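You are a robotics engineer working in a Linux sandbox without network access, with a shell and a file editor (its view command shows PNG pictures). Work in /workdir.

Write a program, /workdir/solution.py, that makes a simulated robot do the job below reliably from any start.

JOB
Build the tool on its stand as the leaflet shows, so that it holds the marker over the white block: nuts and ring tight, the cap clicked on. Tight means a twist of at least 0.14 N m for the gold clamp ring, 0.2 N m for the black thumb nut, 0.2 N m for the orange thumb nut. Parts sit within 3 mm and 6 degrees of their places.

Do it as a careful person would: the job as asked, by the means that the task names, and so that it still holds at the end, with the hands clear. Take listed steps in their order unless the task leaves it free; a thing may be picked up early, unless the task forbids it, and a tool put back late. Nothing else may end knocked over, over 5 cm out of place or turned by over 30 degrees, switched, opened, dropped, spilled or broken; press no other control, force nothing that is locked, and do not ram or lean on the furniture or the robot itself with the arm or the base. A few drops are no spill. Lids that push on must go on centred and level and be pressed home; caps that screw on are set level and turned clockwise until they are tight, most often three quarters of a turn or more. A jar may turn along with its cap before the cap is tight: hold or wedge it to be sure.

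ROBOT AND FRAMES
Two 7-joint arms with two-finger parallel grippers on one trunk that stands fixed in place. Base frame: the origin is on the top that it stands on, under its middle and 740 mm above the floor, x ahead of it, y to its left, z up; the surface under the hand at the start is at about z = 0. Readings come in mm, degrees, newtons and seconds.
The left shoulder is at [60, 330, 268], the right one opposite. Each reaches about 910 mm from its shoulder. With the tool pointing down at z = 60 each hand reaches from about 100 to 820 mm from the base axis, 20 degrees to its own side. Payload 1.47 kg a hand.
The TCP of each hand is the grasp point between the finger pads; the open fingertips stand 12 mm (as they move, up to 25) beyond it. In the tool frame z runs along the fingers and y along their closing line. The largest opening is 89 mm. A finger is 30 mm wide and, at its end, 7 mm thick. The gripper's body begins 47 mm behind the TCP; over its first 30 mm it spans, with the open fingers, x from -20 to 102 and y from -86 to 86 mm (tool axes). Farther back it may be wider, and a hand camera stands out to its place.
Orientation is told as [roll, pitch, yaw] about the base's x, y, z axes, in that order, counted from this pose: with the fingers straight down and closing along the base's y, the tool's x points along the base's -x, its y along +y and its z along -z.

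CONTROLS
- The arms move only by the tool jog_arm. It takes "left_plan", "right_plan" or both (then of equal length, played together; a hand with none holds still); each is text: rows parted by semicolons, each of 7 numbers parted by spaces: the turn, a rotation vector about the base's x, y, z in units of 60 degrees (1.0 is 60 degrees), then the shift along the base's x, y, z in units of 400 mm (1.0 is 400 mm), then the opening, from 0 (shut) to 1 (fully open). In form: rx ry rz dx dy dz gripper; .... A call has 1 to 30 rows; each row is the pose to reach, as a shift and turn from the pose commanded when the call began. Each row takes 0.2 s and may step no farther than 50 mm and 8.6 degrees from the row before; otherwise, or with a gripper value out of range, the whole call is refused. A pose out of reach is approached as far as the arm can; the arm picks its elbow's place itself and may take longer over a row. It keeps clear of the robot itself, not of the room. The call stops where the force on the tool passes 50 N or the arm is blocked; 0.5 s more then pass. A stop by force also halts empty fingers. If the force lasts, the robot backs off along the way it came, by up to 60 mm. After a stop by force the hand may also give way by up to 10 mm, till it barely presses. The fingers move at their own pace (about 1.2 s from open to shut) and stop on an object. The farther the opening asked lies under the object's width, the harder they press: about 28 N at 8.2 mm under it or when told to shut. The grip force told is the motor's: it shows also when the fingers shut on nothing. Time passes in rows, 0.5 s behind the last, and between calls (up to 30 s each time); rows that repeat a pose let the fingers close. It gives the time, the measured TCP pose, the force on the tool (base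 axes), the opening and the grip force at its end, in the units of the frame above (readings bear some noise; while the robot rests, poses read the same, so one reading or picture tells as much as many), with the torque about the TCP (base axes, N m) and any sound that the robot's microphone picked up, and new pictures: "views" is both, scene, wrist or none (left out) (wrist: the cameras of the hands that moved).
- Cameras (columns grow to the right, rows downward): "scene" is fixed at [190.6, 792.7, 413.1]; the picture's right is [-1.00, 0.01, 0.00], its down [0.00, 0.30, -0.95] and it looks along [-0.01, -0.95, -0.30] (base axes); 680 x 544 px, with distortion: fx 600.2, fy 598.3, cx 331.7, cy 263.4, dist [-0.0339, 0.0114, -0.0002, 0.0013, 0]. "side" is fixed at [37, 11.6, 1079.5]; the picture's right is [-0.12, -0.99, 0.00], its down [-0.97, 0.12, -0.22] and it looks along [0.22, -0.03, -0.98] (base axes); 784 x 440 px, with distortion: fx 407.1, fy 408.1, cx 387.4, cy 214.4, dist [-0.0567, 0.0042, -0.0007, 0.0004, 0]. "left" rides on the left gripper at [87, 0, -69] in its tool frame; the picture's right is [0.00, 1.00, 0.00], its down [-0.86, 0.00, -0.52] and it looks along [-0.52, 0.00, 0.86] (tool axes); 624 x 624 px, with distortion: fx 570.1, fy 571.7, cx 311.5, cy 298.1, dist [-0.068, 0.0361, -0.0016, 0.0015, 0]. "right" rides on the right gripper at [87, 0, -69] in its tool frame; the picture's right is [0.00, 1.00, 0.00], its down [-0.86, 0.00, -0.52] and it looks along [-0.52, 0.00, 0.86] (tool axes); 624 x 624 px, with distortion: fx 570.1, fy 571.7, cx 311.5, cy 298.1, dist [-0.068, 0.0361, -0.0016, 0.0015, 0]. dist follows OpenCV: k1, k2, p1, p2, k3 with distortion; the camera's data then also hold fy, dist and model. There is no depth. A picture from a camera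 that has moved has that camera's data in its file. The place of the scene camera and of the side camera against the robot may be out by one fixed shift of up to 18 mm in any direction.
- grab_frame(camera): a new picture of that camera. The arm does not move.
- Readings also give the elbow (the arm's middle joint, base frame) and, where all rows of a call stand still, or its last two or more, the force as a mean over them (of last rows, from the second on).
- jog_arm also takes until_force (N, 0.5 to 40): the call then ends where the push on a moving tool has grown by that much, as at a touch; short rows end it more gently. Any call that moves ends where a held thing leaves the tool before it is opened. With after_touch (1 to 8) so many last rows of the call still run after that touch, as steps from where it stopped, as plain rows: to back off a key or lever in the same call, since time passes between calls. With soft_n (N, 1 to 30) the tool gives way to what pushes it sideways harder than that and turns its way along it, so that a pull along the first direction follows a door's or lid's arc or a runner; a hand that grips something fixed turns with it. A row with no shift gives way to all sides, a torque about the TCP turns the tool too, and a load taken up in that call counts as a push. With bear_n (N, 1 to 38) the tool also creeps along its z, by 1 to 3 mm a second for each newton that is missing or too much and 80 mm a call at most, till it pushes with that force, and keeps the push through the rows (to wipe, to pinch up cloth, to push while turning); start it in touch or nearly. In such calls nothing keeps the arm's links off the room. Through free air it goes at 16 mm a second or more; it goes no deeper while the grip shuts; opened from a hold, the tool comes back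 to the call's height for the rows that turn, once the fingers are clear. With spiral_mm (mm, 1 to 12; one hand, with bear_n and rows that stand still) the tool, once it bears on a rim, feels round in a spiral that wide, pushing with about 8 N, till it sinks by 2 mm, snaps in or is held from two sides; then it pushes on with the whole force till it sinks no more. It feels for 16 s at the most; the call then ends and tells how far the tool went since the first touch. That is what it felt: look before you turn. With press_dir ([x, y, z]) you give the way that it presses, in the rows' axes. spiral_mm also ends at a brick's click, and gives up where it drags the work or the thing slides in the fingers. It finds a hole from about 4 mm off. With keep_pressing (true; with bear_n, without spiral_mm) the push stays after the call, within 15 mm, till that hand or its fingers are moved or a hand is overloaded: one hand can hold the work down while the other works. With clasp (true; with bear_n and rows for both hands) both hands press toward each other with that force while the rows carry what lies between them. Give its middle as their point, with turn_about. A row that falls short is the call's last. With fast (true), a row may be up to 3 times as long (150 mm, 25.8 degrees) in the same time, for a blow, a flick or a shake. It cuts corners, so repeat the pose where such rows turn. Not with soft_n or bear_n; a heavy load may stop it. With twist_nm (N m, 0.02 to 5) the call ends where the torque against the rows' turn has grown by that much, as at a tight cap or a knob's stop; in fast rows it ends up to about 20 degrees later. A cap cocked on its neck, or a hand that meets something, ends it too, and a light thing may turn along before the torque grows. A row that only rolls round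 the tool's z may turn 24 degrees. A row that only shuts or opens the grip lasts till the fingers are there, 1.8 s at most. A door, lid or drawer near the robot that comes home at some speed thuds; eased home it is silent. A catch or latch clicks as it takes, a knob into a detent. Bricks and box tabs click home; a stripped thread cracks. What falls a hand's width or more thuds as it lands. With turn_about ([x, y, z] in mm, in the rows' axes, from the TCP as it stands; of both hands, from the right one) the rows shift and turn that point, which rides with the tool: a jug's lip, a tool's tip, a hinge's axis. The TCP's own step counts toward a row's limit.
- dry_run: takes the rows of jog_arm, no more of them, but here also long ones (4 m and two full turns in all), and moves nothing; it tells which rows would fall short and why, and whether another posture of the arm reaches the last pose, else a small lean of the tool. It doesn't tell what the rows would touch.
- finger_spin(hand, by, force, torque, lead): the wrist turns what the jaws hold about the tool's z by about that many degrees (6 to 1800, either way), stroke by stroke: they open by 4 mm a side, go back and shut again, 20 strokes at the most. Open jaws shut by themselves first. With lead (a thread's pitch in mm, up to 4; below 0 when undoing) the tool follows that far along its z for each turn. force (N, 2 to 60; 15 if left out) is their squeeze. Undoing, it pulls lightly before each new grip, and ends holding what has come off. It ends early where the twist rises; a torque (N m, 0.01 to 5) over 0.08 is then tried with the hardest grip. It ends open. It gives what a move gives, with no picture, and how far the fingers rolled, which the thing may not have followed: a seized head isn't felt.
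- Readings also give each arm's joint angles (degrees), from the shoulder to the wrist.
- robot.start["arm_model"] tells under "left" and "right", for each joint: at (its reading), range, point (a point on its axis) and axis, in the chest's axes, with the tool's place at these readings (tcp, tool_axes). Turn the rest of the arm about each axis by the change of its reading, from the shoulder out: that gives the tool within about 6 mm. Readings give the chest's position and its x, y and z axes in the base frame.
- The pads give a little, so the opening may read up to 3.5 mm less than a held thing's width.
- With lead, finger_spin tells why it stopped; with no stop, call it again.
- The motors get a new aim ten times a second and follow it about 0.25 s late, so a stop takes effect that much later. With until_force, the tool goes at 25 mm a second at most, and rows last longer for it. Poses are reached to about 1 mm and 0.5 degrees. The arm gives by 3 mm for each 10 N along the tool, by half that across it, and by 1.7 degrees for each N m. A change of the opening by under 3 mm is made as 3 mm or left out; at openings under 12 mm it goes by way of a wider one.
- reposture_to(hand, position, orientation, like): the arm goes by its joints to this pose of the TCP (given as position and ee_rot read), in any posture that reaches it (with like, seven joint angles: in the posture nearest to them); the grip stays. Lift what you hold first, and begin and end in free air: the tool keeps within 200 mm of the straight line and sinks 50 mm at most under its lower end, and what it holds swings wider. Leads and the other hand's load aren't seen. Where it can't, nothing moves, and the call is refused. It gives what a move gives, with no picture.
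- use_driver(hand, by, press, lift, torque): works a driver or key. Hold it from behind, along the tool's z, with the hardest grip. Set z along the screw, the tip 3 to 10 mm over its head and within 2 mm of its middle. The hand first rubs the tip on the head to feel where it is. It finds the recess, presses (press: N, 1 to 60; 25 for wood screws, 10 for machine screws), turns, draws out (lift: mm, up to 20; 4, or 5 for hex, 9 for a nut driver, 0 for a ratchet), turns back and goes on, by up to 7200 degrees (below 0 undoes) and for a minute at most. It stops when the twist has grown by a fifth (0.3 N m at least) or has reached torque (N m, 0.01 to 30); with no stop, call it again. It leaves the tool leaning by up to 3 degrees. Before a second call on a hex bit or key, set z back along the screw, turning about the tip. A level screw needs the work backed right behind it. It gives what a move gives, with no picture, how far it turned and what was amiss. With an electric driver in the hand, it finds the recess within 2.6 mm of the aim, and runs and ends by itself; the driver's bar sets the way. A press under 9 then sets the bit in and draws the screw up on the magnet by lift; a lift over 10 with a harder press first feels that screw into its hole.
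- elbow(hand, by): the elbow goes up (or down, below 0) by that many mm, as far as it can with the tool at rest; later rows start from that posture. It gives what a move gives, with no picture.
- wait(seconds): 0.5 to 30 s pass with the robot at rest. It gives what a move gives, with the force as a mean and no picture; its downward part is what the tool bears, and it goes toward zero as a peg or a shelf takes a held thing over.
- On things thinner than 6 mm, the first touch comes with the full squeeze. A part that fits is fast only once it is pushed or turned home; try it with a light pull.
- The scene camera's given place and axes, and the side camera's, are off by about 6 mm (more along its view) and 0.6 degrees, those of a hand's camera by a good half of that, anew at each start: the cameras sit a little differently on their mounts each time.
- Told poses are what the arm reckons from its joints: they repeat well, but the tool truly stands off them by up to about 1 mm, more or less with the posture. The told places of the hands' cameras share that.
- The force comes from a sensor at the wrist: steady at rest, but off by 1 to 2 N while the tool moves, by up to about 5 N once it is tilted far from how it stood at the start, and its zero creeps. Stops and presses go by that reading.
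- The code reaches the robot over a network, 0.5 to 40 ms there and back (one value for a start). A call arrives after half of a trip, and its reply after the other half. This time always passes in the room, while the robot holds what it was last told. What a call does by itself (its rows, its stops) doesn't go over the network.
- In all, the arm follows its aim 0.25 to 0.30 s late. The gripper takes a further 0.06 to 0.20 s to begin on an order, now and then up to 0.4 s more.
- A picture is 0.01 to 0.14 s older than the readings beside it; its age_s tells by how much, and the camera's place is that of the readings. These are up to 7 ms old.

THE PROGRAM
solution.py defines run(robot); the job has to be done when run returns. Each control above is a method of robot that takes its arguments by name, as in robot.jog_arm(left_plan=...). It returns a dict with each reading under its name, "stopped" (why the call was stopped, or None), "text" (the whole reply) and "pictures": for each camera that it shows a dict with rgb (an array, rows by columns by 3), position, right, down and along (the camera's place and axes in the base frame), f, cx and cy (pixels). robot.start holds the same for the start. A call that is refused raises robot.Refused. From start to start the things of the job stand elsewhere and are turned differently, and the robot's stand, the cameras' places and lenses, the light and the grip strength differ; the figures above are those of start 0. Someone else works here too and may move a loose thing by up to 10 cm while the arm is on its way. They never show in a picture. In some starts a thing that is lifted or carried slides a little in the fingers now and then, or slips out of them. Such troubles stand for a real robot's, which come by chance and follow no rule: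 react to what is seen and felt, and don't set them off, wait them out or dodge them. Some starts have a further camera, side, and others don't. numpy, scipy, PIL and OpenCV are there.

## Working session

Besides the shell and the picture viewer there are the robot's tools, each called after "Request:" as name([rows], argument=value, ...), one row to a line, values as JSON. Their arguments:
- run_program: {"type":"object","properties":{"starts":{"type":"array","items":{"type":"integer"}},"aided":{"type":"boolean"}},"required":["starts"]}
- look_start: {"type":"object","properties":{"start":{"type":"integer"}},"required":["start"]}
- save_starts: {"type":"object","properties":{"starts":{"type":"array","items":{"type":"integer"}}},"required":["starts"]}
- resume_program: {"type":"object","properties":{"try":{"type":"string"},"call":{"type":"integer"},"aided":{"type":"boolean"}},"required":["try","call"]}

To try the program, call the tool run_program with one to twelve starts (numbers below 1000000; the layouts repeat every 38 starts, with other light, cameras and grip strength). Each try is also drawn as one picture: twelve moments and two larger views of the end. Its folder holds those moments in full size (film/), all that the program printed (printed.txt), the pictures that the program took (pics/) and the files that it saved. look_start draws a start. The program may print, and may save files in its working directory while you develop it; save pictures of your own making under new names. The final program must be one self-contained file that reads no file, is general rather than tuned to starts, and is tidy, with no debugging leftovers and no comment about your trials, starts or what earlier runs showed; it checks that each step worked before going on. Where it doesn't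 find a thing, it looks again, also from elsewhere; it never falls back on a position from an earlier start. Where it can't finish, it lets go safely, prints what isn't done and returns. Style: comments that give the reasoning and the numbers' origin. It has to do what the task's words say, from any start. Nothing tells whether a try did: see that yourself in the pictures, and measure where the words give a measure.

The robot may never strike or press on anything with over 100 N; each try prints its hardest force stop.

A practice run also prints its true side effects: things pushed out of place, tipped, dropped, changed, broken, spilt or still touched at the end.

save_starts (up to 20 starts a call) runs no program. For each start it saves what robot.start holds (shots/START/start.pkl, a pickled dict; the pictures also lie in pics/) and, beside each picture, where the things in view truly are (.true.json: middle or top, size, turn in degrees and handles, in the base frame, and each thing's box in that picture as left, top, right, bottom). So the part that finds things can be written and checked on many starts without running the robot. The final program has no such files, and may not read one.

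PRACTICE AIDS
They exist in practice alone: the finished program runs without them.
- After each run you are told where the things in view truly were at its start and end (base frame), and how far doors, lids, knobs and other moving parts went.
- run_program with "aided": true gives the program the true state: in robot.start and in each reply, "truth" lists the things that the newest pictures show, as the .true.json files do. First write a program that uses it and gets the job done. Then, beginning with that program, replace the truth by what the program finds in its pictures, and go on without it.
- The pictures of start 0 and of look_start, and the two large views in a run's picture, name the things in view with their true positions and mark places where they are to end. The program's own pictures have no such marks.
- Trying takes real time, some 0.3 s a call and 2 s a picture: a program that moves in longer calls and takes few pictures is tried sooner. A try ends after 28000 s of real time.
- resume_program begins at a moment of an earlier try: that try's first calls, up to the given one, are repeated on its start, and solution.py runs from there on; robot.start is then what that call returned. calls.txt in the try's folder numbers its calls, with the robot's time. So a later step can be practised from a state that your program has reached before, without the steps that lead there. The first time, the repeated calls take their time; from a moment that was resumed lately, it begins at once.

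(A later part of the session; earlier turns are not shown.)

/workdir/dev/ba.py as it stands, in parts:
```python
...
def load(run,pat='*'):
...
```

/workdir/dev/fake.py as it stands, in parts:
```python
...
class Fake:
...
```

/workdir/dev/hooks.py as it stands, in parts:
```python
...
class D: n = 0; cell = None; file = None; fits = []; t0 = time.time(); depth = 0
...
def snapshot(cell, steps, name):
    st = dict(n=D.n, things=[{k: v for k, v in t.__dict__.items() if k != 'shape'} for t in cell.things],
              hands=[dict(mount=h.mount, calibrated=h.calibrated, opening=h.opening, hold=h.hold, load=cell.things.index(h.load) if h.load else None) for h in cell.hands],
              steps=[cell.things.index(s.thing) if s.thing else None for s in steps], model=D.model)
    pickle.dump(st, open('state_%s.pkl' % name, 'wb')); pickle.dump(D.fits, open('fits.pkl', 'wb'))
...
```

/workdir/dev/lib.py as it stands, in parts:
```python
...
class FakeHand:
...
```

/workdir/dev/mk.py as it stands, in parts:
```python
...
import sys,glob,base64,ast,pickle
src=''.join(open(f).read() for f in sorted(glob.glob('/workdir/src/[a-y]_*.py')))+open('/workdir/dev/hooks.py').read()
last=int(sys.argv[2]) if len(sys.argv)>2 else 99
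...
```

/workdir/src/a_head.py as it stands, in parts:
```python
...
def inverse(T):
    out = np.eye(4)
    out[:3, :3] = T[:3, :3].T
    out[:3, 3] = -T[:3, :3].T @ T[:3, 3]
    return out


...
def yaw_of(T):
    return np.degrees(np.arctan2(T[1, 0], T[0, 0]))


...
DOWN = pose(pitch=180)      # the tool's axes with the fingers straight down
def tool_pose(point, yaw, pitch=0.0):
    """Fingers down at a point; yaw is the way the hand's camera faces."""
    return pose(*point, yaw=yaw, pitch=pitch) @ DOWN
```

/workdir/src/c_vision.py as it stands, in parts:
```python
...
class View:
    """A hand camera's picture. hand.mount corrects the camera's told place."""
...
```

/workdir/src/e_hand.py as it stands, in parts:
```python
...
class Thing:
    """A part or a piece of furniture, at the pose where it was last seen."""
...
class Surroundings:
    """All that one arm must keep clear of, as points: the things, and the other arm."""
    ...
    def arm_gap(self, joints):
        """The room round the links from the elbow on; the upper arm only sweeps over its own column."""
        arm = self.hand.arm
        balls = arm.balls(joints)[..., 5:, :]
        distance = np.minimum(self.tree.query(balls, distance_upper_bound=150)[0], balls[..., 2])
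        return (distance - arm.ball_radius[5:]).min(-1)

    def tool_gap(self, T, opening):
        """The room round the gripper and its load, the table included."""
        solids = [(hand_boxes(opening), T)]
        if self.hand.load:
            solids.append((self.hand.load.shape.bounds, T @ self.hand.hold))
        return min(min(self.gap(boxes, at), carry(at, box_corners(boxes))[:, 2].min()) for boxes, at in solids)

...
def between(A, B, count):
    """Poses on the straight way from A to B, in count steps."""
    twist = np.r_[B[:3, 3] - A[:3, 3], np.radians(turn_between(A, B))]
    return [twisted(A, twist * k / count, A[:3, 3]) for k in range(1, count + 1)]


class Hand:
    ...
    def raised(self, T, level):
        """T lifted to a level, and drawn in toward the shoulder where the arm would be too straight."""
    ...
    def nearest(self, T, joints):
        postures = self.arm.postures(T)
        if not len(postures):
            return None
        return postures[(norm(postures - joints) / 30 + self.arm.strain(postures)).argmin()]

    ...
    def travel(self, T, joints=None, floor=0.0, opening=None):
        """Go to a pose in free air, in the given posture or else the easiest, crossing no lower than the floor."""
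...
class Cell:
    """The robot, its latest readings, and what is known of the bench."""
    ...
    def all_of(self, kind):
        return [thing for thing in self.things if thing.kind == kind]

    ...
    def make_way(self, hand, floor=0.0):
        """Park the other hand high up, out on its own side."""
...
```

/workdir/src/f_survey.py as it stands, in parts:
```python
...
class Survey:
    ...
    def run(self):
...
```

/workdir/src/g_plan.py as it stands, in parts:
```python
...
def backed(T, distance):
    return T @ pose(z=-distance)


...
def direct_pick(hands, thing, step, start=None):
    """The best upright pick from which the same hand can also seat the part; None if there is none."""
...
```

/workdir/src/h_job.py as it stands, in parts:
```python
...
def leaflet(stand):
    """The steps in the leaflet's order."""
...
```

```bash
cd /workdir; cat runs/007_start0/log.txt | cut -c1-230
```

```text
  #1 t1/1 jog r 2  [370.1, -422.2, 399.7] [0.0, 0.0, 0.0] F [0.3, -0.1, 0.1] M [0.01, 0.04, 0.0] w 88.8 0.0
  #2 t6/5 rep r 1  [266.8, -503.8, 460.3] [0.2, 0.0, -150.0] F [0.2, 0.1, 0.1] M [-0.01, 0.03, 0.0] w 88.8 0.1
  #3 t8/6 jog l 4  [462.6, 16.8, 399.9] [0.0, 0.0, 0.0] F [0.0, -0.1, 0.0] M [0.02, 0.01, 0.01] w 88.8 0.1
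  #4 t12/9 rep l 1  [439.8, 240.3, 399.9] [-0.1, 0.1, -149.7] F [0.1, 0.2, 0.2] M [-0.03, 0.02, 0.0] w 88.8 0.0
  #5 look left
  #6 t17/16 rep l 1  [440.0, 139.9, 399.7] [-0.2, 0.2, 90.0] F [0.1, 0.1, 0.0] M [-0.02, 0.01, 0.01] w 88.8 0.0
  #7 look left
  #8 t21/23 rep l 1  [259.4, 439.9, 399.7] [0.0, -0.2, -149.8] F [0.3, 0.0, 0.3] M [0.01, 0.03, 0.01] w 88.8 0.1
  #9 look left
  #10 t25/29 rep l 1  [440.4, 340.1, 399.5] [-0.1, -0.1, -90.1] F [0.0, 0.1, 0.1] M [-0.02, 0.0, 0.0] w 88.8 0.0
  #11 look left
  #12 t29/33 rep l 1  [298.3, 554.3, 433.9] [-0.1, -0.1, -127.3] F [0.1, 0.0, 0.2] M [0.0, 0.02, 0.0] w 88.8 0.1
  #13 t31/35 rep l 1  [83.1, 598.9, 459.8] [0.0, 0.0, -164.9] F [0.1, 0.2, 0.1] M [-0.02, 0.02, 0.0] w 88.8 0.1
  #14 t33/36 rep r 1  [350.0, -239.5, 399.4] [-0.3, -0.1, -90.1] F [0.1, -0.1, 0.0] M [0.03, 0.01, -0.01] w 88.8 0.2
  #15 look right
  #16 t37/41 rep r 1  [439.9, -40.2, 399.7] [0.0, 0.0, -90.1] F [0.1, -0.1, 0.0] M [0.03, 0.01, 0.0] w 88.8 0.1
  #17 look right
  #18 t42/46 rep r 1  [260.9, -239.7, 400.0] [0.3, 0.1, -150.0] F [0.0, -0.2, 0.2] M [0.03, 0.0, 0.0] w 88.8 0.0
  #19 look right
  #20 t46/51 rep r 1  [309.6, -379.2, 402.2] [0.3, 0.2, -164.8] F [0.0, 0.0, 0.2] M [0.0, 0.0, 0.0] w 88.8 0.1
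  #21 t47/52 rep r 1  [259.6, -540.2, 399.7] [0.0, 0.1, 179.8] F [0.4, 0.2, 0.3] M [-0.02, 0.06, 0.0] w 88.8 0.1
  #22 look right
  #23 t53/57 rep r 1  [440.4, -539.2, 400.4] [0.2, 0.0, 30.1] F [0.0, 0.2, -0.1] M [-0.02, 0.0, -0.01] w 88.8 0.0
  #24 look right
  #25 t57/62 rep r 1  [440.5, -140.7, 399.8] [-0.2, -0.1, 150.0] F [0.2, -0.1, 0.0] M [0.01, 0.01, 0.0] w 88.8 0.0
  #26 look right
trunk [0. 0. 0.] 0.0
stand [290.22 -65.44  -0.  ] -90.31
easel [476.72  74.56   0.  ] 3.25
spool [ 603.45 -541.86   -0.  ] -20.89
rack [ 427.13 -333.23   -0.  ] -91.57
ring [ 150.99 -202.93   -0.  ] 2.76
black nut [382.38  11.24  -0.  ] 1.56
black nut [ 397.11 -107.01    0.  ] 0.64
plate [ 240.47 -509.95   -0.  ] -84.39
orange nut [159.46 -11.87  -0.  ] 1.92
post [388.59 150.09   0.  ] 46.97
mount [ 250.25 -330.61   -0.  ] 152.69
post [154.37 216.8    0.  ] 4.46
block [  76.53 -106.27   -0.  ] 160.52
body [296.49 252.52   0.  ] 91.24
carriage [ 593.34 -251.79   -0.  ] -66.29
walls [290.22 -65.44   0.  ] 0.0
rod [ 429.73 -238.26    4.  ] -91.57
rod [ 428.63 -278.25    4.  ] -91.57
spring [ 427.68 -313.24   20.  ] -91.57
spring [ 426.72 -348.22   20.  ] -91.57
cap [ 425.76 -383.21   20.  ] -91.57
marker [ 424.66 -423.2    23.  ] -91.57
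STEP 0 mount at call 26
  #27 t63/69 rep r 1  [364.7, -499.8, 437.4] [0.0, 0.0, 157.3] F [0.2, 0.2, 0.0] M [-0.03, 0.03, 0.0] w 88.8 0.1
  #28 t65/71 rep r 1  [83.7, -597.8, 460.3] [-0.1, 0.1, 164.8] F [0.0, 0.0, 0.1] M [0.0, 0.01, -0.01] w 88.8 0.0
  #29 t68/73 rep l 1  [344.3, 538.8, 393.6] [0.1, -0.5, 130.1] F [0.0, 0.1, 0.1] M [-0.02, -0.01, 0.0] w 88.8 0.1
  #30 t70/74 rep l 1  [466.3, 244.2, 310.9] [0.1, -0.3, 65.1] F [-0.1, 0.3, 0.1] M [-0.04, -0.02, -0.01] w 88.8 0.0
  #31 t72/75 rep l 1  [290.8, -64.8, 220.8] [0.2, 0.0, 0.1] F [0.1, 0.2, -0.1] M [-0.03, 0.01, 0.01] w 88.8 0.0
  #32 look left
  #33 t76/78 rep l 1  [289.9, -66.1, 219.8] [0.0, -0.1, 120.0] F [0.1, 0.3, -0.1] M [-0.05, 0.01, 0.01] w 88.8 0.1
  #34 look left
  #35 t79/81 rep l 1  [290.4, -65.2, 220.0] [0.1, -0.1, -119.9] F [0.1, 0.4, 0.1] M [-0.05, 0.0, 0.0] w 88.8 0.0
  #36 look left
    fit calibrate stand sup 0.72 d [1.87 2.7  0.  ] [ 0.   -0.    0.45]
    fit calibrate stand sup 0.83 d [-0.93  3.39  0.  ] [ 0.   -0.    0.38]
    fit calibrate stand sup 0.72 d [ 0.21 -3.91  0.  ] [-0.    0.    0.49]
    fit calibrate stand sup 0.88 d [-1.02 -1.8   0.  ] [-0.    0.    0.18]
    fit calibrate stand sup 0.82 d [-0.09 -3.34  0.  ] [-0.    0.    0.18]
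    fit calibrate stand sup 0.87 d [-0.68  0.2   1.83] [-0.23  0.25  0.04]
    fit calibrate stand sup 0.85 d [0.43 0.47 0.18] [ 0.04 -0.22 -0.03]
    fit calibrate stand sup 0.86 d [-0.21 -0.04  1.16] [-0.16 -0.39  0.  ]
    fit calibrate stand sup 0.93 d [1.95 0.84 1.51] [-0.01  0.22 -0.01]
    fit calibrate stand sup 0.93 d [-0.25  0.71  1.4 ] [-0.07  0.46 -0.07]
    fit calibrate stand sup 0.88 d [-0.34  0.08  0.72] [0.02 0.05 0.02]
    fit calibrate stand sup 0.85 d [0.02 0.63 0.08] [-0.18 -0.07 -0.05]
    fit calibrate stand sup 0.86 d [-0.12 -0.63 -0.18] [-0.07 -0.11 -0.03]
    fit calibrate stand sup 0.91 d [2.   1.24 2.07] [ 0.37  0.04 -0.06]
    fit calibrate stand sup 0.93 d [-0.47  0.02 -0.75] [-0.    0.39 -0.09]
Traceback (most recent call last):
  File "solution.py", line 1696, in run
    do_step(cell, step, survey)
    ~~~~~~~^^^^^^^^^^^^^^^^^^^^
  File "solution.py", line 1603, in do_step
    take(pick, thing)
    ~~~~^^^^^^^^^^^^^
  File "solution.py", line 1528, in take
    hand.travel(backed(pick.start @ inverse(pick.hold), APPROACH), pick.joints, opening=pick.opening)
    ~~~~~~~~~~~^^^^^^^^^^^^^^^^^^^^^^^^^^^^^^^^^^^^^^^^^^^^^^^^^^^^^^^^^^^^^^^^^^^^^^^^^^^^^^^^^^^^^^
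  File "solution.py", line 1115, in travel
    up, stops, over = self.route(T, joints, around, floor, max(self.width, opening))
                      ~~~~~~~~~~^^^^^^^^^^^^^^^^^^^^^^^^^^^^^^^^^^^^^^^^^^^^^^^^^^^^
  File "solution.py", line 1098, in route
    raise Trouble(f"no clear way for the {self.side} hand")
<run_path>.Trouble: no clear way for the left hand

left [-0.78 -1.13  1.55] [ 0.22 -0.02  0.04]
right [0. 0. 0.] [0. 0. 0.]
```

```bash
cd /workdir; python - <<'EOF'
p='dev/hooks.py'; s=open(p).read()
s=s.replace("model=D.model)","model=D.model,\n              readings={k: v for k, v in cell.readings.items() if k not in ('pictures', 'truth')})")
open(p,'w').write(s)
EOF
cat >> dev/lib.py <<'EOF'
def picture(run,n,side):
    f=f'/workdir/runs/{run}/pics/{n:03d}_{side}'
    p=json.load(open(f+'.json')); p['rgb']=cv2.imread(f+'.png')[:,:,::-1].copy(); return p
def view_of(run,f):
    h=FakeHand(); h.mount=f['mount']; return View(picture(run,f['n'],f['side']),h,f['opening'])
EOF
cat >> dev/fake.py <<'EOF'
def load_state(run,name):
    st=pickle.load(open(f'/workdir/runs/{run}/state_{name}.pkl','rb')); r=Fake(int(run.split('start')[1]))
    if 'readings' in st: r.r.update(st['readings']); r.start.update(st['readings'])
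    cell=Cell(r); cell.things=[]
    for d in st['things']:
        t=Thing(d['kind'],d['pose']); t.__dict__.update(d); cell.things.append(t)
    for h,d in zip(cell.hands,st['hands']):
        h.__dict__.update(d); h.load=None if d['load'] is None else cell.things[d['load']]
    steps=leaflet(cell.all_of('stand')[0])
    for s,k in zip(steps,st['steps']): s.thing=None if k is None else cell.things[k]
    return cell,steps
np.set_printoptions(precision=2,suppress=True,linewidth=200)
EOF
cat runs/007_start0/pics/032_left.json; ls runs/007_start0/pics | tr '\n' ' '; cat > /tmp/a.py <<'EOF'
import sys; sys.path.insert(0,'/workdir/dev')
from fake import *
cell,steps=load_state('007_start0','end'); L,R=cell.hands
cell.make_way(L); L.travel(tool_pose((290,-65,220),-120))
th=cell.all_of('mount')[0]; p=direct_pick(cell.hands,th,steps[0]); T=backed(p.start@inverse(p.hold),100); ar=Surroundings(L)
print(p.joints,T[:3,3],yaw_of(T@DOWN))
for lv in range(125,480,40):
    o=L.raised(T,lv); q=L.nearest(o,p.joints); print(lv,o[:3,3],q,ar.tool_gap(o,88),ar.arm_gap(q),[round(ar.tool_gap(P,88)) for P in between(o,T,8)])
EOF
python /tmp/a.py
```

```text
000_left.json 000_left.png 000_right.json 000_right.png 000_scene.json 000_scene.png 000_side.json 000_side.png 007_left.json 007_left.png 009_left.json 009_left.png 012_left.json 012_left.png 014_left.json 014_left.png 019_right.json 019_right.png 022_right.json 022_right.png 024_right.json 024_right.png 028_right.json 028_right.png 031_right.json 031_right.png 033_right.json 033_right.png 041_left.json 041_left.png 044_left.json 044_left.png 046_left.json 046_left.png [ 65.03  52.67  16.91  57.14 -14.08  71.93  -7.39] [ 250.25 -330.61  124.19] 92.68591355601119
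125 [ 250.25 -330.61  124.19] [ 65.03  52.67  16.91  57.14 -14.08  71.93  -7.39] 17.735870857023713 9.91069782766138 [18, 18, 18, 18, 18, 18, 18, 18]
165 [ 239.17 -292.17  165.  ] [ 62.72  39.74  16.88  72.47 -11.44  69.39  -7.39] 0.0 23.02988601033249 [0, 3, 3, 7, 9, 14, 17, 18]
205 [ 233.63 -272.96  205.  ] [ 60.78  33.76  18.79  75.77 -10.84  72.2   -7.39] 0.0 14.217083175116748 [0, 0, 0, 0, 0, 5, 14, 18]
245 [ 233.63 -272.96  245.  ] [ 60.43  33.44  20.38  69.93 -11.29  78.53  -7.39] 0.0 25.39209885994636 [0, 0, 0, 0, 0, 0, 10, 18]
285 [ 228.09 -253.74  285.  ] [ 58.3   28.86  22.77  70.73 -10.86  82.45  -7.39] 0.0 36.171932969148045 [0, 0, 0, 0, 0, 0, 6, 18]
325 [ 222.55 -234.52  325.  ] [ 73.93  23.39  -0.    70.24   0.    86.37 -13.39] 0.0 30.530164427046714 [0, 0, 0, 0, 0, 0, 3, 18]
365 [ 217.01 -215.3   365.  ] [ 73.93  20.34  -0.    68.01   0.    91.63 -13.39] 12.343428292688861 38.6191165887154 [0, 0, 0, 0, 0, 0, 0, 18]
405 [ 205.94 -176.87  405.  ] [ 73.93  13.17  -0.    71.25   0.    95.57 -13.39] 15.253899740737848 42.30828491254246 [17, 5, 0, 0, 0, 0, 0, 18]
445 [ 194.86 -138.43  445.  ] [ 73.93   7.25  -0.01  72.05   0.   100.69 -13.39] 8.75516954956322 54.083609470477754 [16, 17, 6, 0, 0, 0, 0, 18]cat: runs/007_start0/pics/032_left.json: No such file or directory
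```

```bash
cd /workdir; cut -c1-150 runs/007_start0/calls.txt | head -24; cat runs/007_start0/pics/041_left.json
```

```text
1 1.4 s jog_arm
2 6.3 s reposture_to
3 7.7 s jog_arm
4 12.0 s reposture_to
5 12.0 s grab_frame
6 16.7 s reposture_to
7 16.7 s grab_frame
8 20.7 s reposture_to
9 20.7 s grab_frame
10 25.1 s reposture_to
11 25.1 s grab_frame
12 29.1 s reposture_to
13 31.3 s reposture_to
14 33.3 s reposture_to
15 33.3 s grab_frame
16 37.2 s reposture_to
17 37.2 s grab_frame
18 41.7 s reposture_to
19 41.7 s grab_frame
20 45.6 s reposture_to
21 47.0 s reposture_to
22 47.0 s grab_frame
23 52.6 s reposture_to
24 52.6 s grab_frame
{"position": [204.2, -64.5, 290.1], "right": [-0.002, 1.0, 0.0015], "down": [0.8548, 0.0009, 0.519], "along": [0.519, 0.0024, -0.8548], "f": 570.1, "cx": 311.5, "cy": 298.1, "fy": 571.7, "dist": [-0.068, 0.0361, -0.0016, 0.0015, 0], "model": "radial", "age_s": 0.025}
```

```bash
cd /workdir; ls; ls src dev runs; wc -l src/* dev/*.py
```

```text
dev
pics
runs
shots
solution.py
src
start0
view
dev:
ba.py
base.py
build.sh
dims.npy
dims.py
dims_v1.npy
e1.py
e2.py
e3.py
fake.py
grip.py
hooks.py
leaf.py
lib.py
mk.py
mont.py
r1.py
room.py
s1.py
show.py
t1.py
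t2.py
t3.py
t4.py
t5.py
t6.py
t7.py
t8.py
tri.py
vis0.py

runs:
003_start0
004_start0
005_start0
006_start0
006_start15
006_start21
006_start23
007_start0

src:
a_head.py
b_shapes.py
c_vision.py
d_arm.py
e_hand.py
f_survey.py
g_plan.py
h_job.py
   129 src/a_head.py
   314 src/b_shapes.py
   334 src/c_vision.py
   106 src/d_arm.py
   285 src/e_hand.py
   181 src/f_survey.py
   104 src/g_plan.py
   164 src/h_job.py
    57 dev/ba.py
    37 dev/base.py
   133 dev/dims.py
    10 dev/e1.py
    55 dev/e2.py
    22 dev/e3.py
    31 dev/fake.py
    17 dev/grip.py
    63 dev/hooks.py
    21 dev/leaf.py
    32 dev/lib.py
     8 dev/mk.py
    13 dev/mont.py
    18 dev/r1.py
    20 dev/room.py
    28 dev/s1.py
     8 dev/show.py
    21 dev/t1.py
    21 dev/t2.py
    19 dev/t3.py
     4 dev/t4.py
    15 dev/t5.py
    24 dev/t6.py
     8 dev/t7.py
    21 dev/t8.py
    51 dev/tri.py
    67 dev/vis0.py
  2441 total
```

```bash
cd /workdir; cat src/a_head.py src/b_shapes.py
```

```text
"""Build the marker tool on its test stand, in the leaflet's order.

The hand cameras find every part by fitting a wire model of it to the edges in
their pictures. Each part is picked from above, measured again in the fingers,
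set on its place with a watch on the force, and then checked in a picture.

Units are mm, degrees and newtons. A pose is a 4 x 4 matrix. The sizes of the
parts, the gripper and the furniture were measured in close hand-camera
pictures taken from several sides.
"""
import collections
import functools
import itertools

import cv2
import numpy as np
from scipy import fft
from scipy.spatial import ConvexHull, cKDTree
from scipy.spatial.transform import Rotation


class Trouble(Exception):
    """A move or a check went wrong; the step may be tried again."""


# ---------------------------------------------------------------- geometry

def pose(x=0.0, y=0.0, z=0.0, yaw=0.0, pitch=0.0, roll=0.0):
    T = np.eye(4)
    T[:3, :3] = Rotation.from_euler("xyz", [roll, pitch, yaw], degrees=True).as_matrix()
    T[:3, 3] = x, y, z
    return T


def inverse(T):
    out = np.eye(4)
    out[:3, :3] = T[:3, :3].T
    out[:3, 3] = -T[:3, :3].T @ T[:3, 3]
    return out


def carry(T, points):
    return np.asarray(points, float) @ T[:3, :3].T + T[:3, 3]


def shifted(T, x=0.0, y=0.0, z=0.0):
    """T moved along the base's axes."""
    out = T.copy()
    out[:3, 3] += x, y, z
    return out


def twisted(T, twist, centre):
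    """T turned about a point by twist[3:] (a rotation vector in radians) and moved by twist[:3]."""
    step = np.eye(4)
    step[:3, :3] = Rotation.from_rotvec(twist[3:]).as_matrix()
    step[:3, 3] = centre - step[:3, :3] @ centre + twist[:3]
    return step @ T


def turned(T, yaw, centre):
    """T turned about the upright through a point."""
    return twisted(T, np.array([0, 0, 0, 0, 0, np.radians(yaw)]), np.asarray(centre, float))


def turn_between(A, B):
    """The rotation vector (degrees, base axes) that takes A's axes to B's."""
    return Rotation.from_matrix(B[:3, :3] @ A[:3, :3].T).as_rotvec(degrees=True)


def yaw_of(T):
    return np.degrees(np.arctan2(T[1, 0], T[0, 0]))


def tilt_of(T):
    return np.degrees(np.arccos(np.clip(T[2, 2], -1, 1)))


def wrap(angle, period=360.0):
    return (angle + period / 2) % period - period / 2


def norm(v):
    return np.linalg.norm(v, axis=-1)


def rectangle(x0, x1, y0, y1, z):
    return np.array([(x0, y0, z), (x1, y0, z), (x1, y1, z), (x0, y1, z)], float)


def hoop(r, z, count=16):
    a = np.arange(count) * 2 * np.pi / count
    return np.c_[r * np.cos(a), r * np.sin(a), np.full(count, z)]


def skin_of(corners, gap):
    """Points all over the convex hull of some corners, about a gap apart."""
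    points = []
    for triangle in corners[ConvexHull(corners).simplices]:
        count = int(norm(triangle - np.roll(triangle, 1, 0)).max() / gap) + 1
        i, j = np.triu_indices(count + 1)
        points.append(np.c_[i, j - i, count - j] / count @ triangle)
    points = np.concatenate(points)
    return np.r_[corners, points[np.unique((points / gap).round(), axis=0, return_index=True)[1]]]


def faces_of(corners):
    """The planes (outward normal, offset) of the convex hull of some points."""
    return np.unique(ConvexHull(corners).equations.round(4), axis=0)


def blocked(solids, points, eye, slack=0.3):
    """Which points are hidden from the eye by convex solids, each shrunk by the slack."""
    hidden = np.zeros(len(points), bool)
    for faces in solids:
        height = points @ faces[:, :3].T + faces[:, 3] + slack
        rate = (eye - points) @ faces[:, :3].T
        at = -height / np.where(rate == 0, 1e-9, rate)
        hidden |= np.where(rate >= 0, at, 1).min(1) > np.where(rate < 0, at, 0).max(1).clip(0)
    return hidden


DOWN = pose(pitch=180)      # the tool's axes with the fingers straight down


def tool_pose(point, yaw, pitch=0.0):
    """Fingers down at a point; yaw is the way the hand's camera faces."""
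    return pose(*point, yaw=yaw, pitch=pitch) @ DOWN


# ---------------------------------------------------------------- wire models

class Shape:
    """A rigid thing in its own frame: points along its edges, and convex solids that hide them.

    Every point has a tangent and a weight. A point with a radius lies on a
    cylinder's axis and stands for the cylinder's outline, wherever the eye is.
    """

    def __init__(self, gap=1.5):
        self.gap = gap
        self.rows = np.zeros((0, 8))
        self.corners = []

    def line(self, a, b, weight=1.0, radius=0.0):
        a, b = np.array(a, float), np.array(b, float)
        count = max(2, round(norm(b - a) / self.gap))
        rows = np.tile(np.r_[a, (b - a) / norm(b - a), radius, weight], (count, 1))
        rows[:, :3] += np.outer(np.arange(1, count + 1) / (count + 1), b - a)
        self.rows = np.r_[self.rows, rows]

    def loop(self, points, weight=1.0):
        for a, b in zip(points, np.roll(points, -1, 0)):
            self.line(a, b, weight)

    def circle(self, x, y, z, r, weight=1.0):
        a = np.linspace(0, 2 * np.pi, max(24, round(2 * np.pi * r / self.gap)), endpoint=False)
        zero = 0 * a
        self.rows = np.r_[self.rows, np.c_[x + r * np.cos(a), y + r * np.sin(a), z + zero,
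                                           -np.sin(a), np.cos(a), zero, zero, weight + zero]]

    def box(self, x0, x1, y0, y1, z0, z1, foot=0.3):
        """The foot counts less, as the shadow on the table blurs it."""
        low, high = rectangle(x0, x1, y0, y1, z0), rectangle(x0, x1, y0, y1, z1)
        self.loop(low, foot)
        self.loop(high)
        for a, b in zip(low, high):
            self.line(a, b)
        self.corners.append(np.r_[low, high])

    def cylinder(self, x, y, r, z0, z1, top=1.0, foot=0.3, side=1.0):
        for sign in (-1, 1):
            self.line((x, y, z0), (x, y, z1), side, sign * r)
        self.circle(x, y, z0, r, foot)
        self.circle(x, y, z1, r, top)
        self.corners.append(np.r_[hoop(r, z0), hoop(r, z1)] + (x, y, 0))

    def pin(self, x, y, r, z0, z1):
        """A stud or rod: its end tapers over 2.5 mm to half its width."""
        self.cylinder(x, y, r, z0, z1 - 2.5, top=0, foot=0)
        self.circle(x, y, z1, r / 2, 0.3)

    def edges(self):
        return self.rows[self.rows[:, 7] > 0]

    def solids(self):
        return [faces_of(c) for c in self.corners]

    def skin(self):
        return np.concatenate([skin_of(c, 2.5 * self.gap) for c in self.corners])

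    def bounds(self):
        """The box round each solid, as its lowest and highest corner."""
        return np.array([(c.min(0), c.max(0)) for c in self.corners])

    def middle(self):
        return (self.bounds.min((0, 1)) + self.bounds.max((0, 1))) / 2

    def outline(self, eye):
        """The edge points as they appear from an eye given in the shape's frame."""
        point, tangent, radius = self.edges[:, :3], self.edges[:, 3:6], self.edges[:, 6]
        across = eye - point
        across -= tangent * (across * tangent).sum(1)[:, None]
        distance = np.maximum(norm(across), np.abs(radius) + 1)
        across /= distance[:, None]
        sine = np.abs(radius) / distance
        return (point + (radius * np.sqrt(1 - sine ** 2))[:, None] * np.cross(tangent, across)
                + (np.abs(radius) * sine)[:, None] * across)


STUDS = (-115.0, -60.0)     # along the stand, whose x runs from the studs to the peg
STUD_TOP = 107.0
PEG = 85.0
PLATE_TOP = 12.0


def stand_shape():
    s = Shape(2.5)
    s.box(-154.6, 154.6, -59.6, 59.6, 0, PLATE_TOP, foot=0)
    s.loop(rectangle(-45, 45, -53, -37, PLATE_TOP + 0.2), 1.5)       # the label
    for x, y in itertools.product((-144, 144), (-49, 49)):
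        s.circle(x, y, PLATE_TOP + 0.5, 4.5, 0.3)                   # the screws
    for x in STUDS:
        s.cylinder(x, 0, 2.7, PLATE_TOP, 92, top=0, foot=0, side=0.5)
        s.pin(x, 0, 2.9, 92, STUD_TOP)
    s.box(PEG - 8, PEG + 8, -6, 6, PLATE_TOP, 18)
    return s


def rack_shape():
    s = Shape(2.5)
    s.box(-115, 115, -29.9, 29.9, 0, 20, foot=0)
    s.cylinder(90, 0, 13.9, 20, 60)                                  # the marker's cup
    return s


def easel_shape():
    """The leaflet, 428 mm wide, leans back at 60 degrees on a foot 190 mm deep."""
    s = Shape(4)
    sheet = np.array([(0, -214, 3), (0, 214, 3), (150, 214, 265), (150, -214, 265)], float)
    s.loop(sheet)
    s.corners.append(np.r_[sheet, sheet + (0, 0, 5), rectangle(0, 190, -214, 214, 0)])
    return s


def spool_shape():
    s = Shape(4)
    s.cylinder(0, 0, 100, 0, 70, side=0)
    return s


def trunk_shape():
    """The robot's fixed parts: the camera mast, which leans back, and a column under each shoulder."""
    s = Shape(3)
    s.cylinder(0, 0, 48, 0, 100)
    s.box(-118, 76, -27, 27, 100, 124)
    s.corners.append(np.r_[hoop(20, 124), hoop(20, 900) - (215, 0, 0)])
    for y in (-330, 330):
        s.cylinder(60, y, 64, 0, 14)
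        s.cylinder(60, y, 49, 14, 315)
    return s


def walls_shape():
    """From the stand's middle, in the base's axes: the back wall is 460 mm on, the side wall 915 mm right."""
    s = Shape(12)
    s.box(445, 446, -900, 900, 0, 800)
    s.box(-700, 445, -901, -900, 0, 800)
    return s


def mount_shape():
    s = Shape()
    s.cylinder(0, 0, 27.8, 0, 9.9, top=0.5, foot=0.5)
    s.cylinder(0, 0, 24.5, 20, 24.3, foot=0)
    s.box(-11.05, 11.05, -8.05, 8.05, 24.3, 33.2, foot=0.5)          # the key for the block
    return s


def block_shape():
    """Its ends slope, and its top is a wave across the width; two stripes lie near the +x end."""
    s = Shape(2)
    profile = [(-27, 30.2), (-20, 32.2), (-13.5, 35.2), (-7, 38.2), (0, 40.2), (7, 40.2),
               (13.5, 38.9), (20, 37.5), (27, 37)]
    ends = [np.array([(sign * (45 - 0.255 * z), y, z) for y, z in [(-27, 0)] + profile + [(27, 0)]])
            for sign in (-1, 1)]
    for end in ends:
        for k in range(len(end) - 1):
            s.line(end[k], end[k + 1], 1.0 if k in (0, len(end) - 2) else 0.3)
        s.line(end[0], end[-1], 0.6)
    for k in (0, 1, -2, -1):
        s.line(ends[0][k], ends[1][k], 0.6 if k in (0, -1) else 1.0)
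    s.corners.append(np.concatenate([end[[0, 1, 6, -2, -1]] for end in ends]))
    return s


def post_shape():
    """A 25 mm profile with a slot in each face and a bore."""
    s = Shape(1.2)
    for quarter, y in itertools.product(range(4), (-1, 1)):
        T = pose(yaw=90 * quarter)
        for a, b, weight in (((12.45, 3 * y, 75), (12.45, 11.4 * y, 75), 1),
                             ((12.45, 3 * y, 0), (12.45, 11.4 * y, 0), 0.3),
                             ((7.15, 0, 75), (7.15, 2.6 * y, 75), 1),
                             ((7.15, 2.9 * y, 75), (10.2, 5.6 * y, 75), 1),
                             ((12.45, 3 * y, 0), (12.45, 3 * y, 75), 0.25),
                             ((12.45, 11.4 * y, 0), (12.45, 11.4 * y, 75), 0.25)):
            s.line(*carry(T, [a, b]), weight)
    s.circle(0, 0, 75, 3.15)
    s.corners.append(np.r_[rectangle(-12.45, 12.45, -11.4, 11.4, 0), rectangle(-11.4, 11.4, -12.45, 12.45, 0),
                           rectangle(-12.45, 12.45, -11.4, 11.4, 75), rectangle(-11.4, 11.4, -12.45, 12.45, 75)])
    return s


BAR_HOLES = (-84.6, -29.6)  # along the body, whose x runs from the bar to the foot
ROD_HOLE = (78.4, 14.0)
COLUMN_STUD = 57.4


def body_shape():
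    s = Shape(2)
    s.box(-101.4, -10.9, -16.85, 16.85, 0, 13.8)                     # bar
    s.box(64.3, 101.3, -23.9, 23.9, 0, 23.8)                         # foot
    s.box(50.6, 64.3, -11.4, 11.4, 0, 88.8)                          # column
    s.pin(COLUMN_STUD, 0, 2.95, 88.8, 108)
    for x in BAR_HOLES:
        s.circle(x, 0, 13.8, 3.3)
    for y in (-1, 1):
        s.circle(ROD_HOLE[0], y * ROD_HOLE[1], 23.8, 3.1)
        s.line((-10.9, 8.85 * y, 14.9), (50.6, 8.85 * y, 69.4))      # strut
        s.line((0, 8.85 * y, 1.9), (50.6, 8.85 * y, 46.7))
    s.corners.append(np.array([(x, y, z) for y in (-8.85, 8.85)
                               for x, z in ((-10.9, 0), (-10.9, 14.9), (50.6, 69.4), (50.6, 46.7), (-2, 0))]))
    return s


def nut_shape():
    s = Shape(1.2)
    s.cylinder(0, 0, 12.9, 3.5, 14.3, foot=0.15)
    s.circle(0, 0, 15, 3.2, 1.5)
    s.corners.append(np.r_[rectangle(-6, 6, -6, 6, 0), rectangle(-6, 6, -6, 6, 4)])
    return s


def ring_shape():
    s = Shape(1.2)
    s.cylinder(0, 0, 13.4, 0.5, 14, top=0, foot=0.15, side=0.5)
    s.circle(0, 0, 15.2, 13.0)
    s.circle(0, 0, 15.2, 6.2, 1.5)
    return s


CARRIAGE_HOLES = -25.7
HOLDER = 23.3


def carriage_shape():
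    s = Shape()
    s.box(-36.5, -13.9, -23.85, 23.85, 0, 29.7)                      # sliding block
    s.box(-13.9, 14, -8.8, 8.8, 0, 25.5)                             # arm
    s.cylinder(HOLDER, 0, 13, 0, 29.9)
    s.cylinder(HOLDER, 0, 9.45, 29.9, 36)                            # the thread for the ring
    s.circle(HOLDER, 0, 36, 7.05)
    for y in (-1, 1):
        s.circle(CARRIAGE_HOLES, y * ROD_HOLE[1], 29.7, 3.3)
    return s


def plate_shape():
    s = Shape()
    s.box(-22, 22, -24, 24, 0, 11.9)
    for x, y in ((-11, 0), (10, -14), (10, 14)):
        s.circle(x, y, 11.9, 3.35)
    return s


def rod_shape():
    s = Shape()
    s.pin(0, 0, 3, 2.5, 95)
    s.circle(0, 0, 0, 1.5, 0.3)
    return s


def spring_shape():
    s = Shape()
    s.cylinder(0, 0, 5.2, 0, 34, top=0.5, foot=0.5)
    return s


def marker_shape():
    """From the tip up: nib, cone, barrel with its collar, and the red end that takes the cap."""
    s = Shape()
    s.cylinder(0, 0, 5.5, 0, 37, top=0, foot=0, side=0)
    s.cylinder(0, 0, 6.85, 37, 40, top=0.5, foot=0.5)
    s.cylinder(0, 0, 6.1, 40, 97, foot=0)
    s.cylinder(0, 0, 5.1, 97, 121, top=0, foot=0)
    s.circle(0, 0, 122, 4.8)
    return s


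def cap_shape():
    s = Shape()
    s.cylinder(0, 0, 7.3, 0, 47.5, top=0, foot=1)
    s.circle(0, 0, 49, 6.4)
    return s


SHAPES = {"stand": stand_shape(), "rack": rack_shape(), "easel": easel_shape(), "spool": spool_shape(),
          "trunk": trunk_shape(), "walls": walls_shape(), "mount": mount_shape(),
          "block": block_shape(), "post": post_shape(), "body": body_shape(), "black nut": nut_shape(),
          "orange nut": nut_shape(), "ring": ring_shape(), "carriage": carriage_shape(),
          "plate": plate_shape(), "rod": rod_shape(), "spring": spring_shape(), "marker": marker_shape(),
          "cap": cap_shape()}

FULL_OPENING = 88.8


def fingertip(opening):
    """How far the tips stand beyond the TCP: each finger swings on a 55 mm link."""
    return np.sqrt(55 ** 2 - (opening / 2 - 9) ** 2) - 30


def hand_boxes(opening):
    """Boxes (lowest and highest corner, tool frame) round the gripper; the first two are the pads."""
    half, tip = opening / 2, fingertip(opening)
    finger = [((-15.5, half, tip - 41), (15.5, half + 6.5, tip)),
              ((-10, half + 6.5, tip - 41), (10, half + 14, tip - 7)),
              ((-15, min(half + 2, 30), -47), (15, half + 22, tip - 39)),
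              ((-9, half + 10, -75), (9, 54 + 0.39 * opening, tip - 56))]
    boxes = []
    for low, high in finger:
        boxes += [(low, high), ((low[0], -high[1], low[2]), (high[0], -low[1], high[2]))]
    return np.array(boxes + [((-22, -53, -80), (31, 53, -47)),       # palm
                             ((-38, -53, -230), (38, 53, -80)),      # housing and flange
                             ((-57, -18, -121), (-30, 18, -81)),     # box on the far side
                             ((38, -8, -128), (80, 8, -85)),         # stalk
                             ((73, -16, -101), (112, 16, -64))], float)      # camera
```

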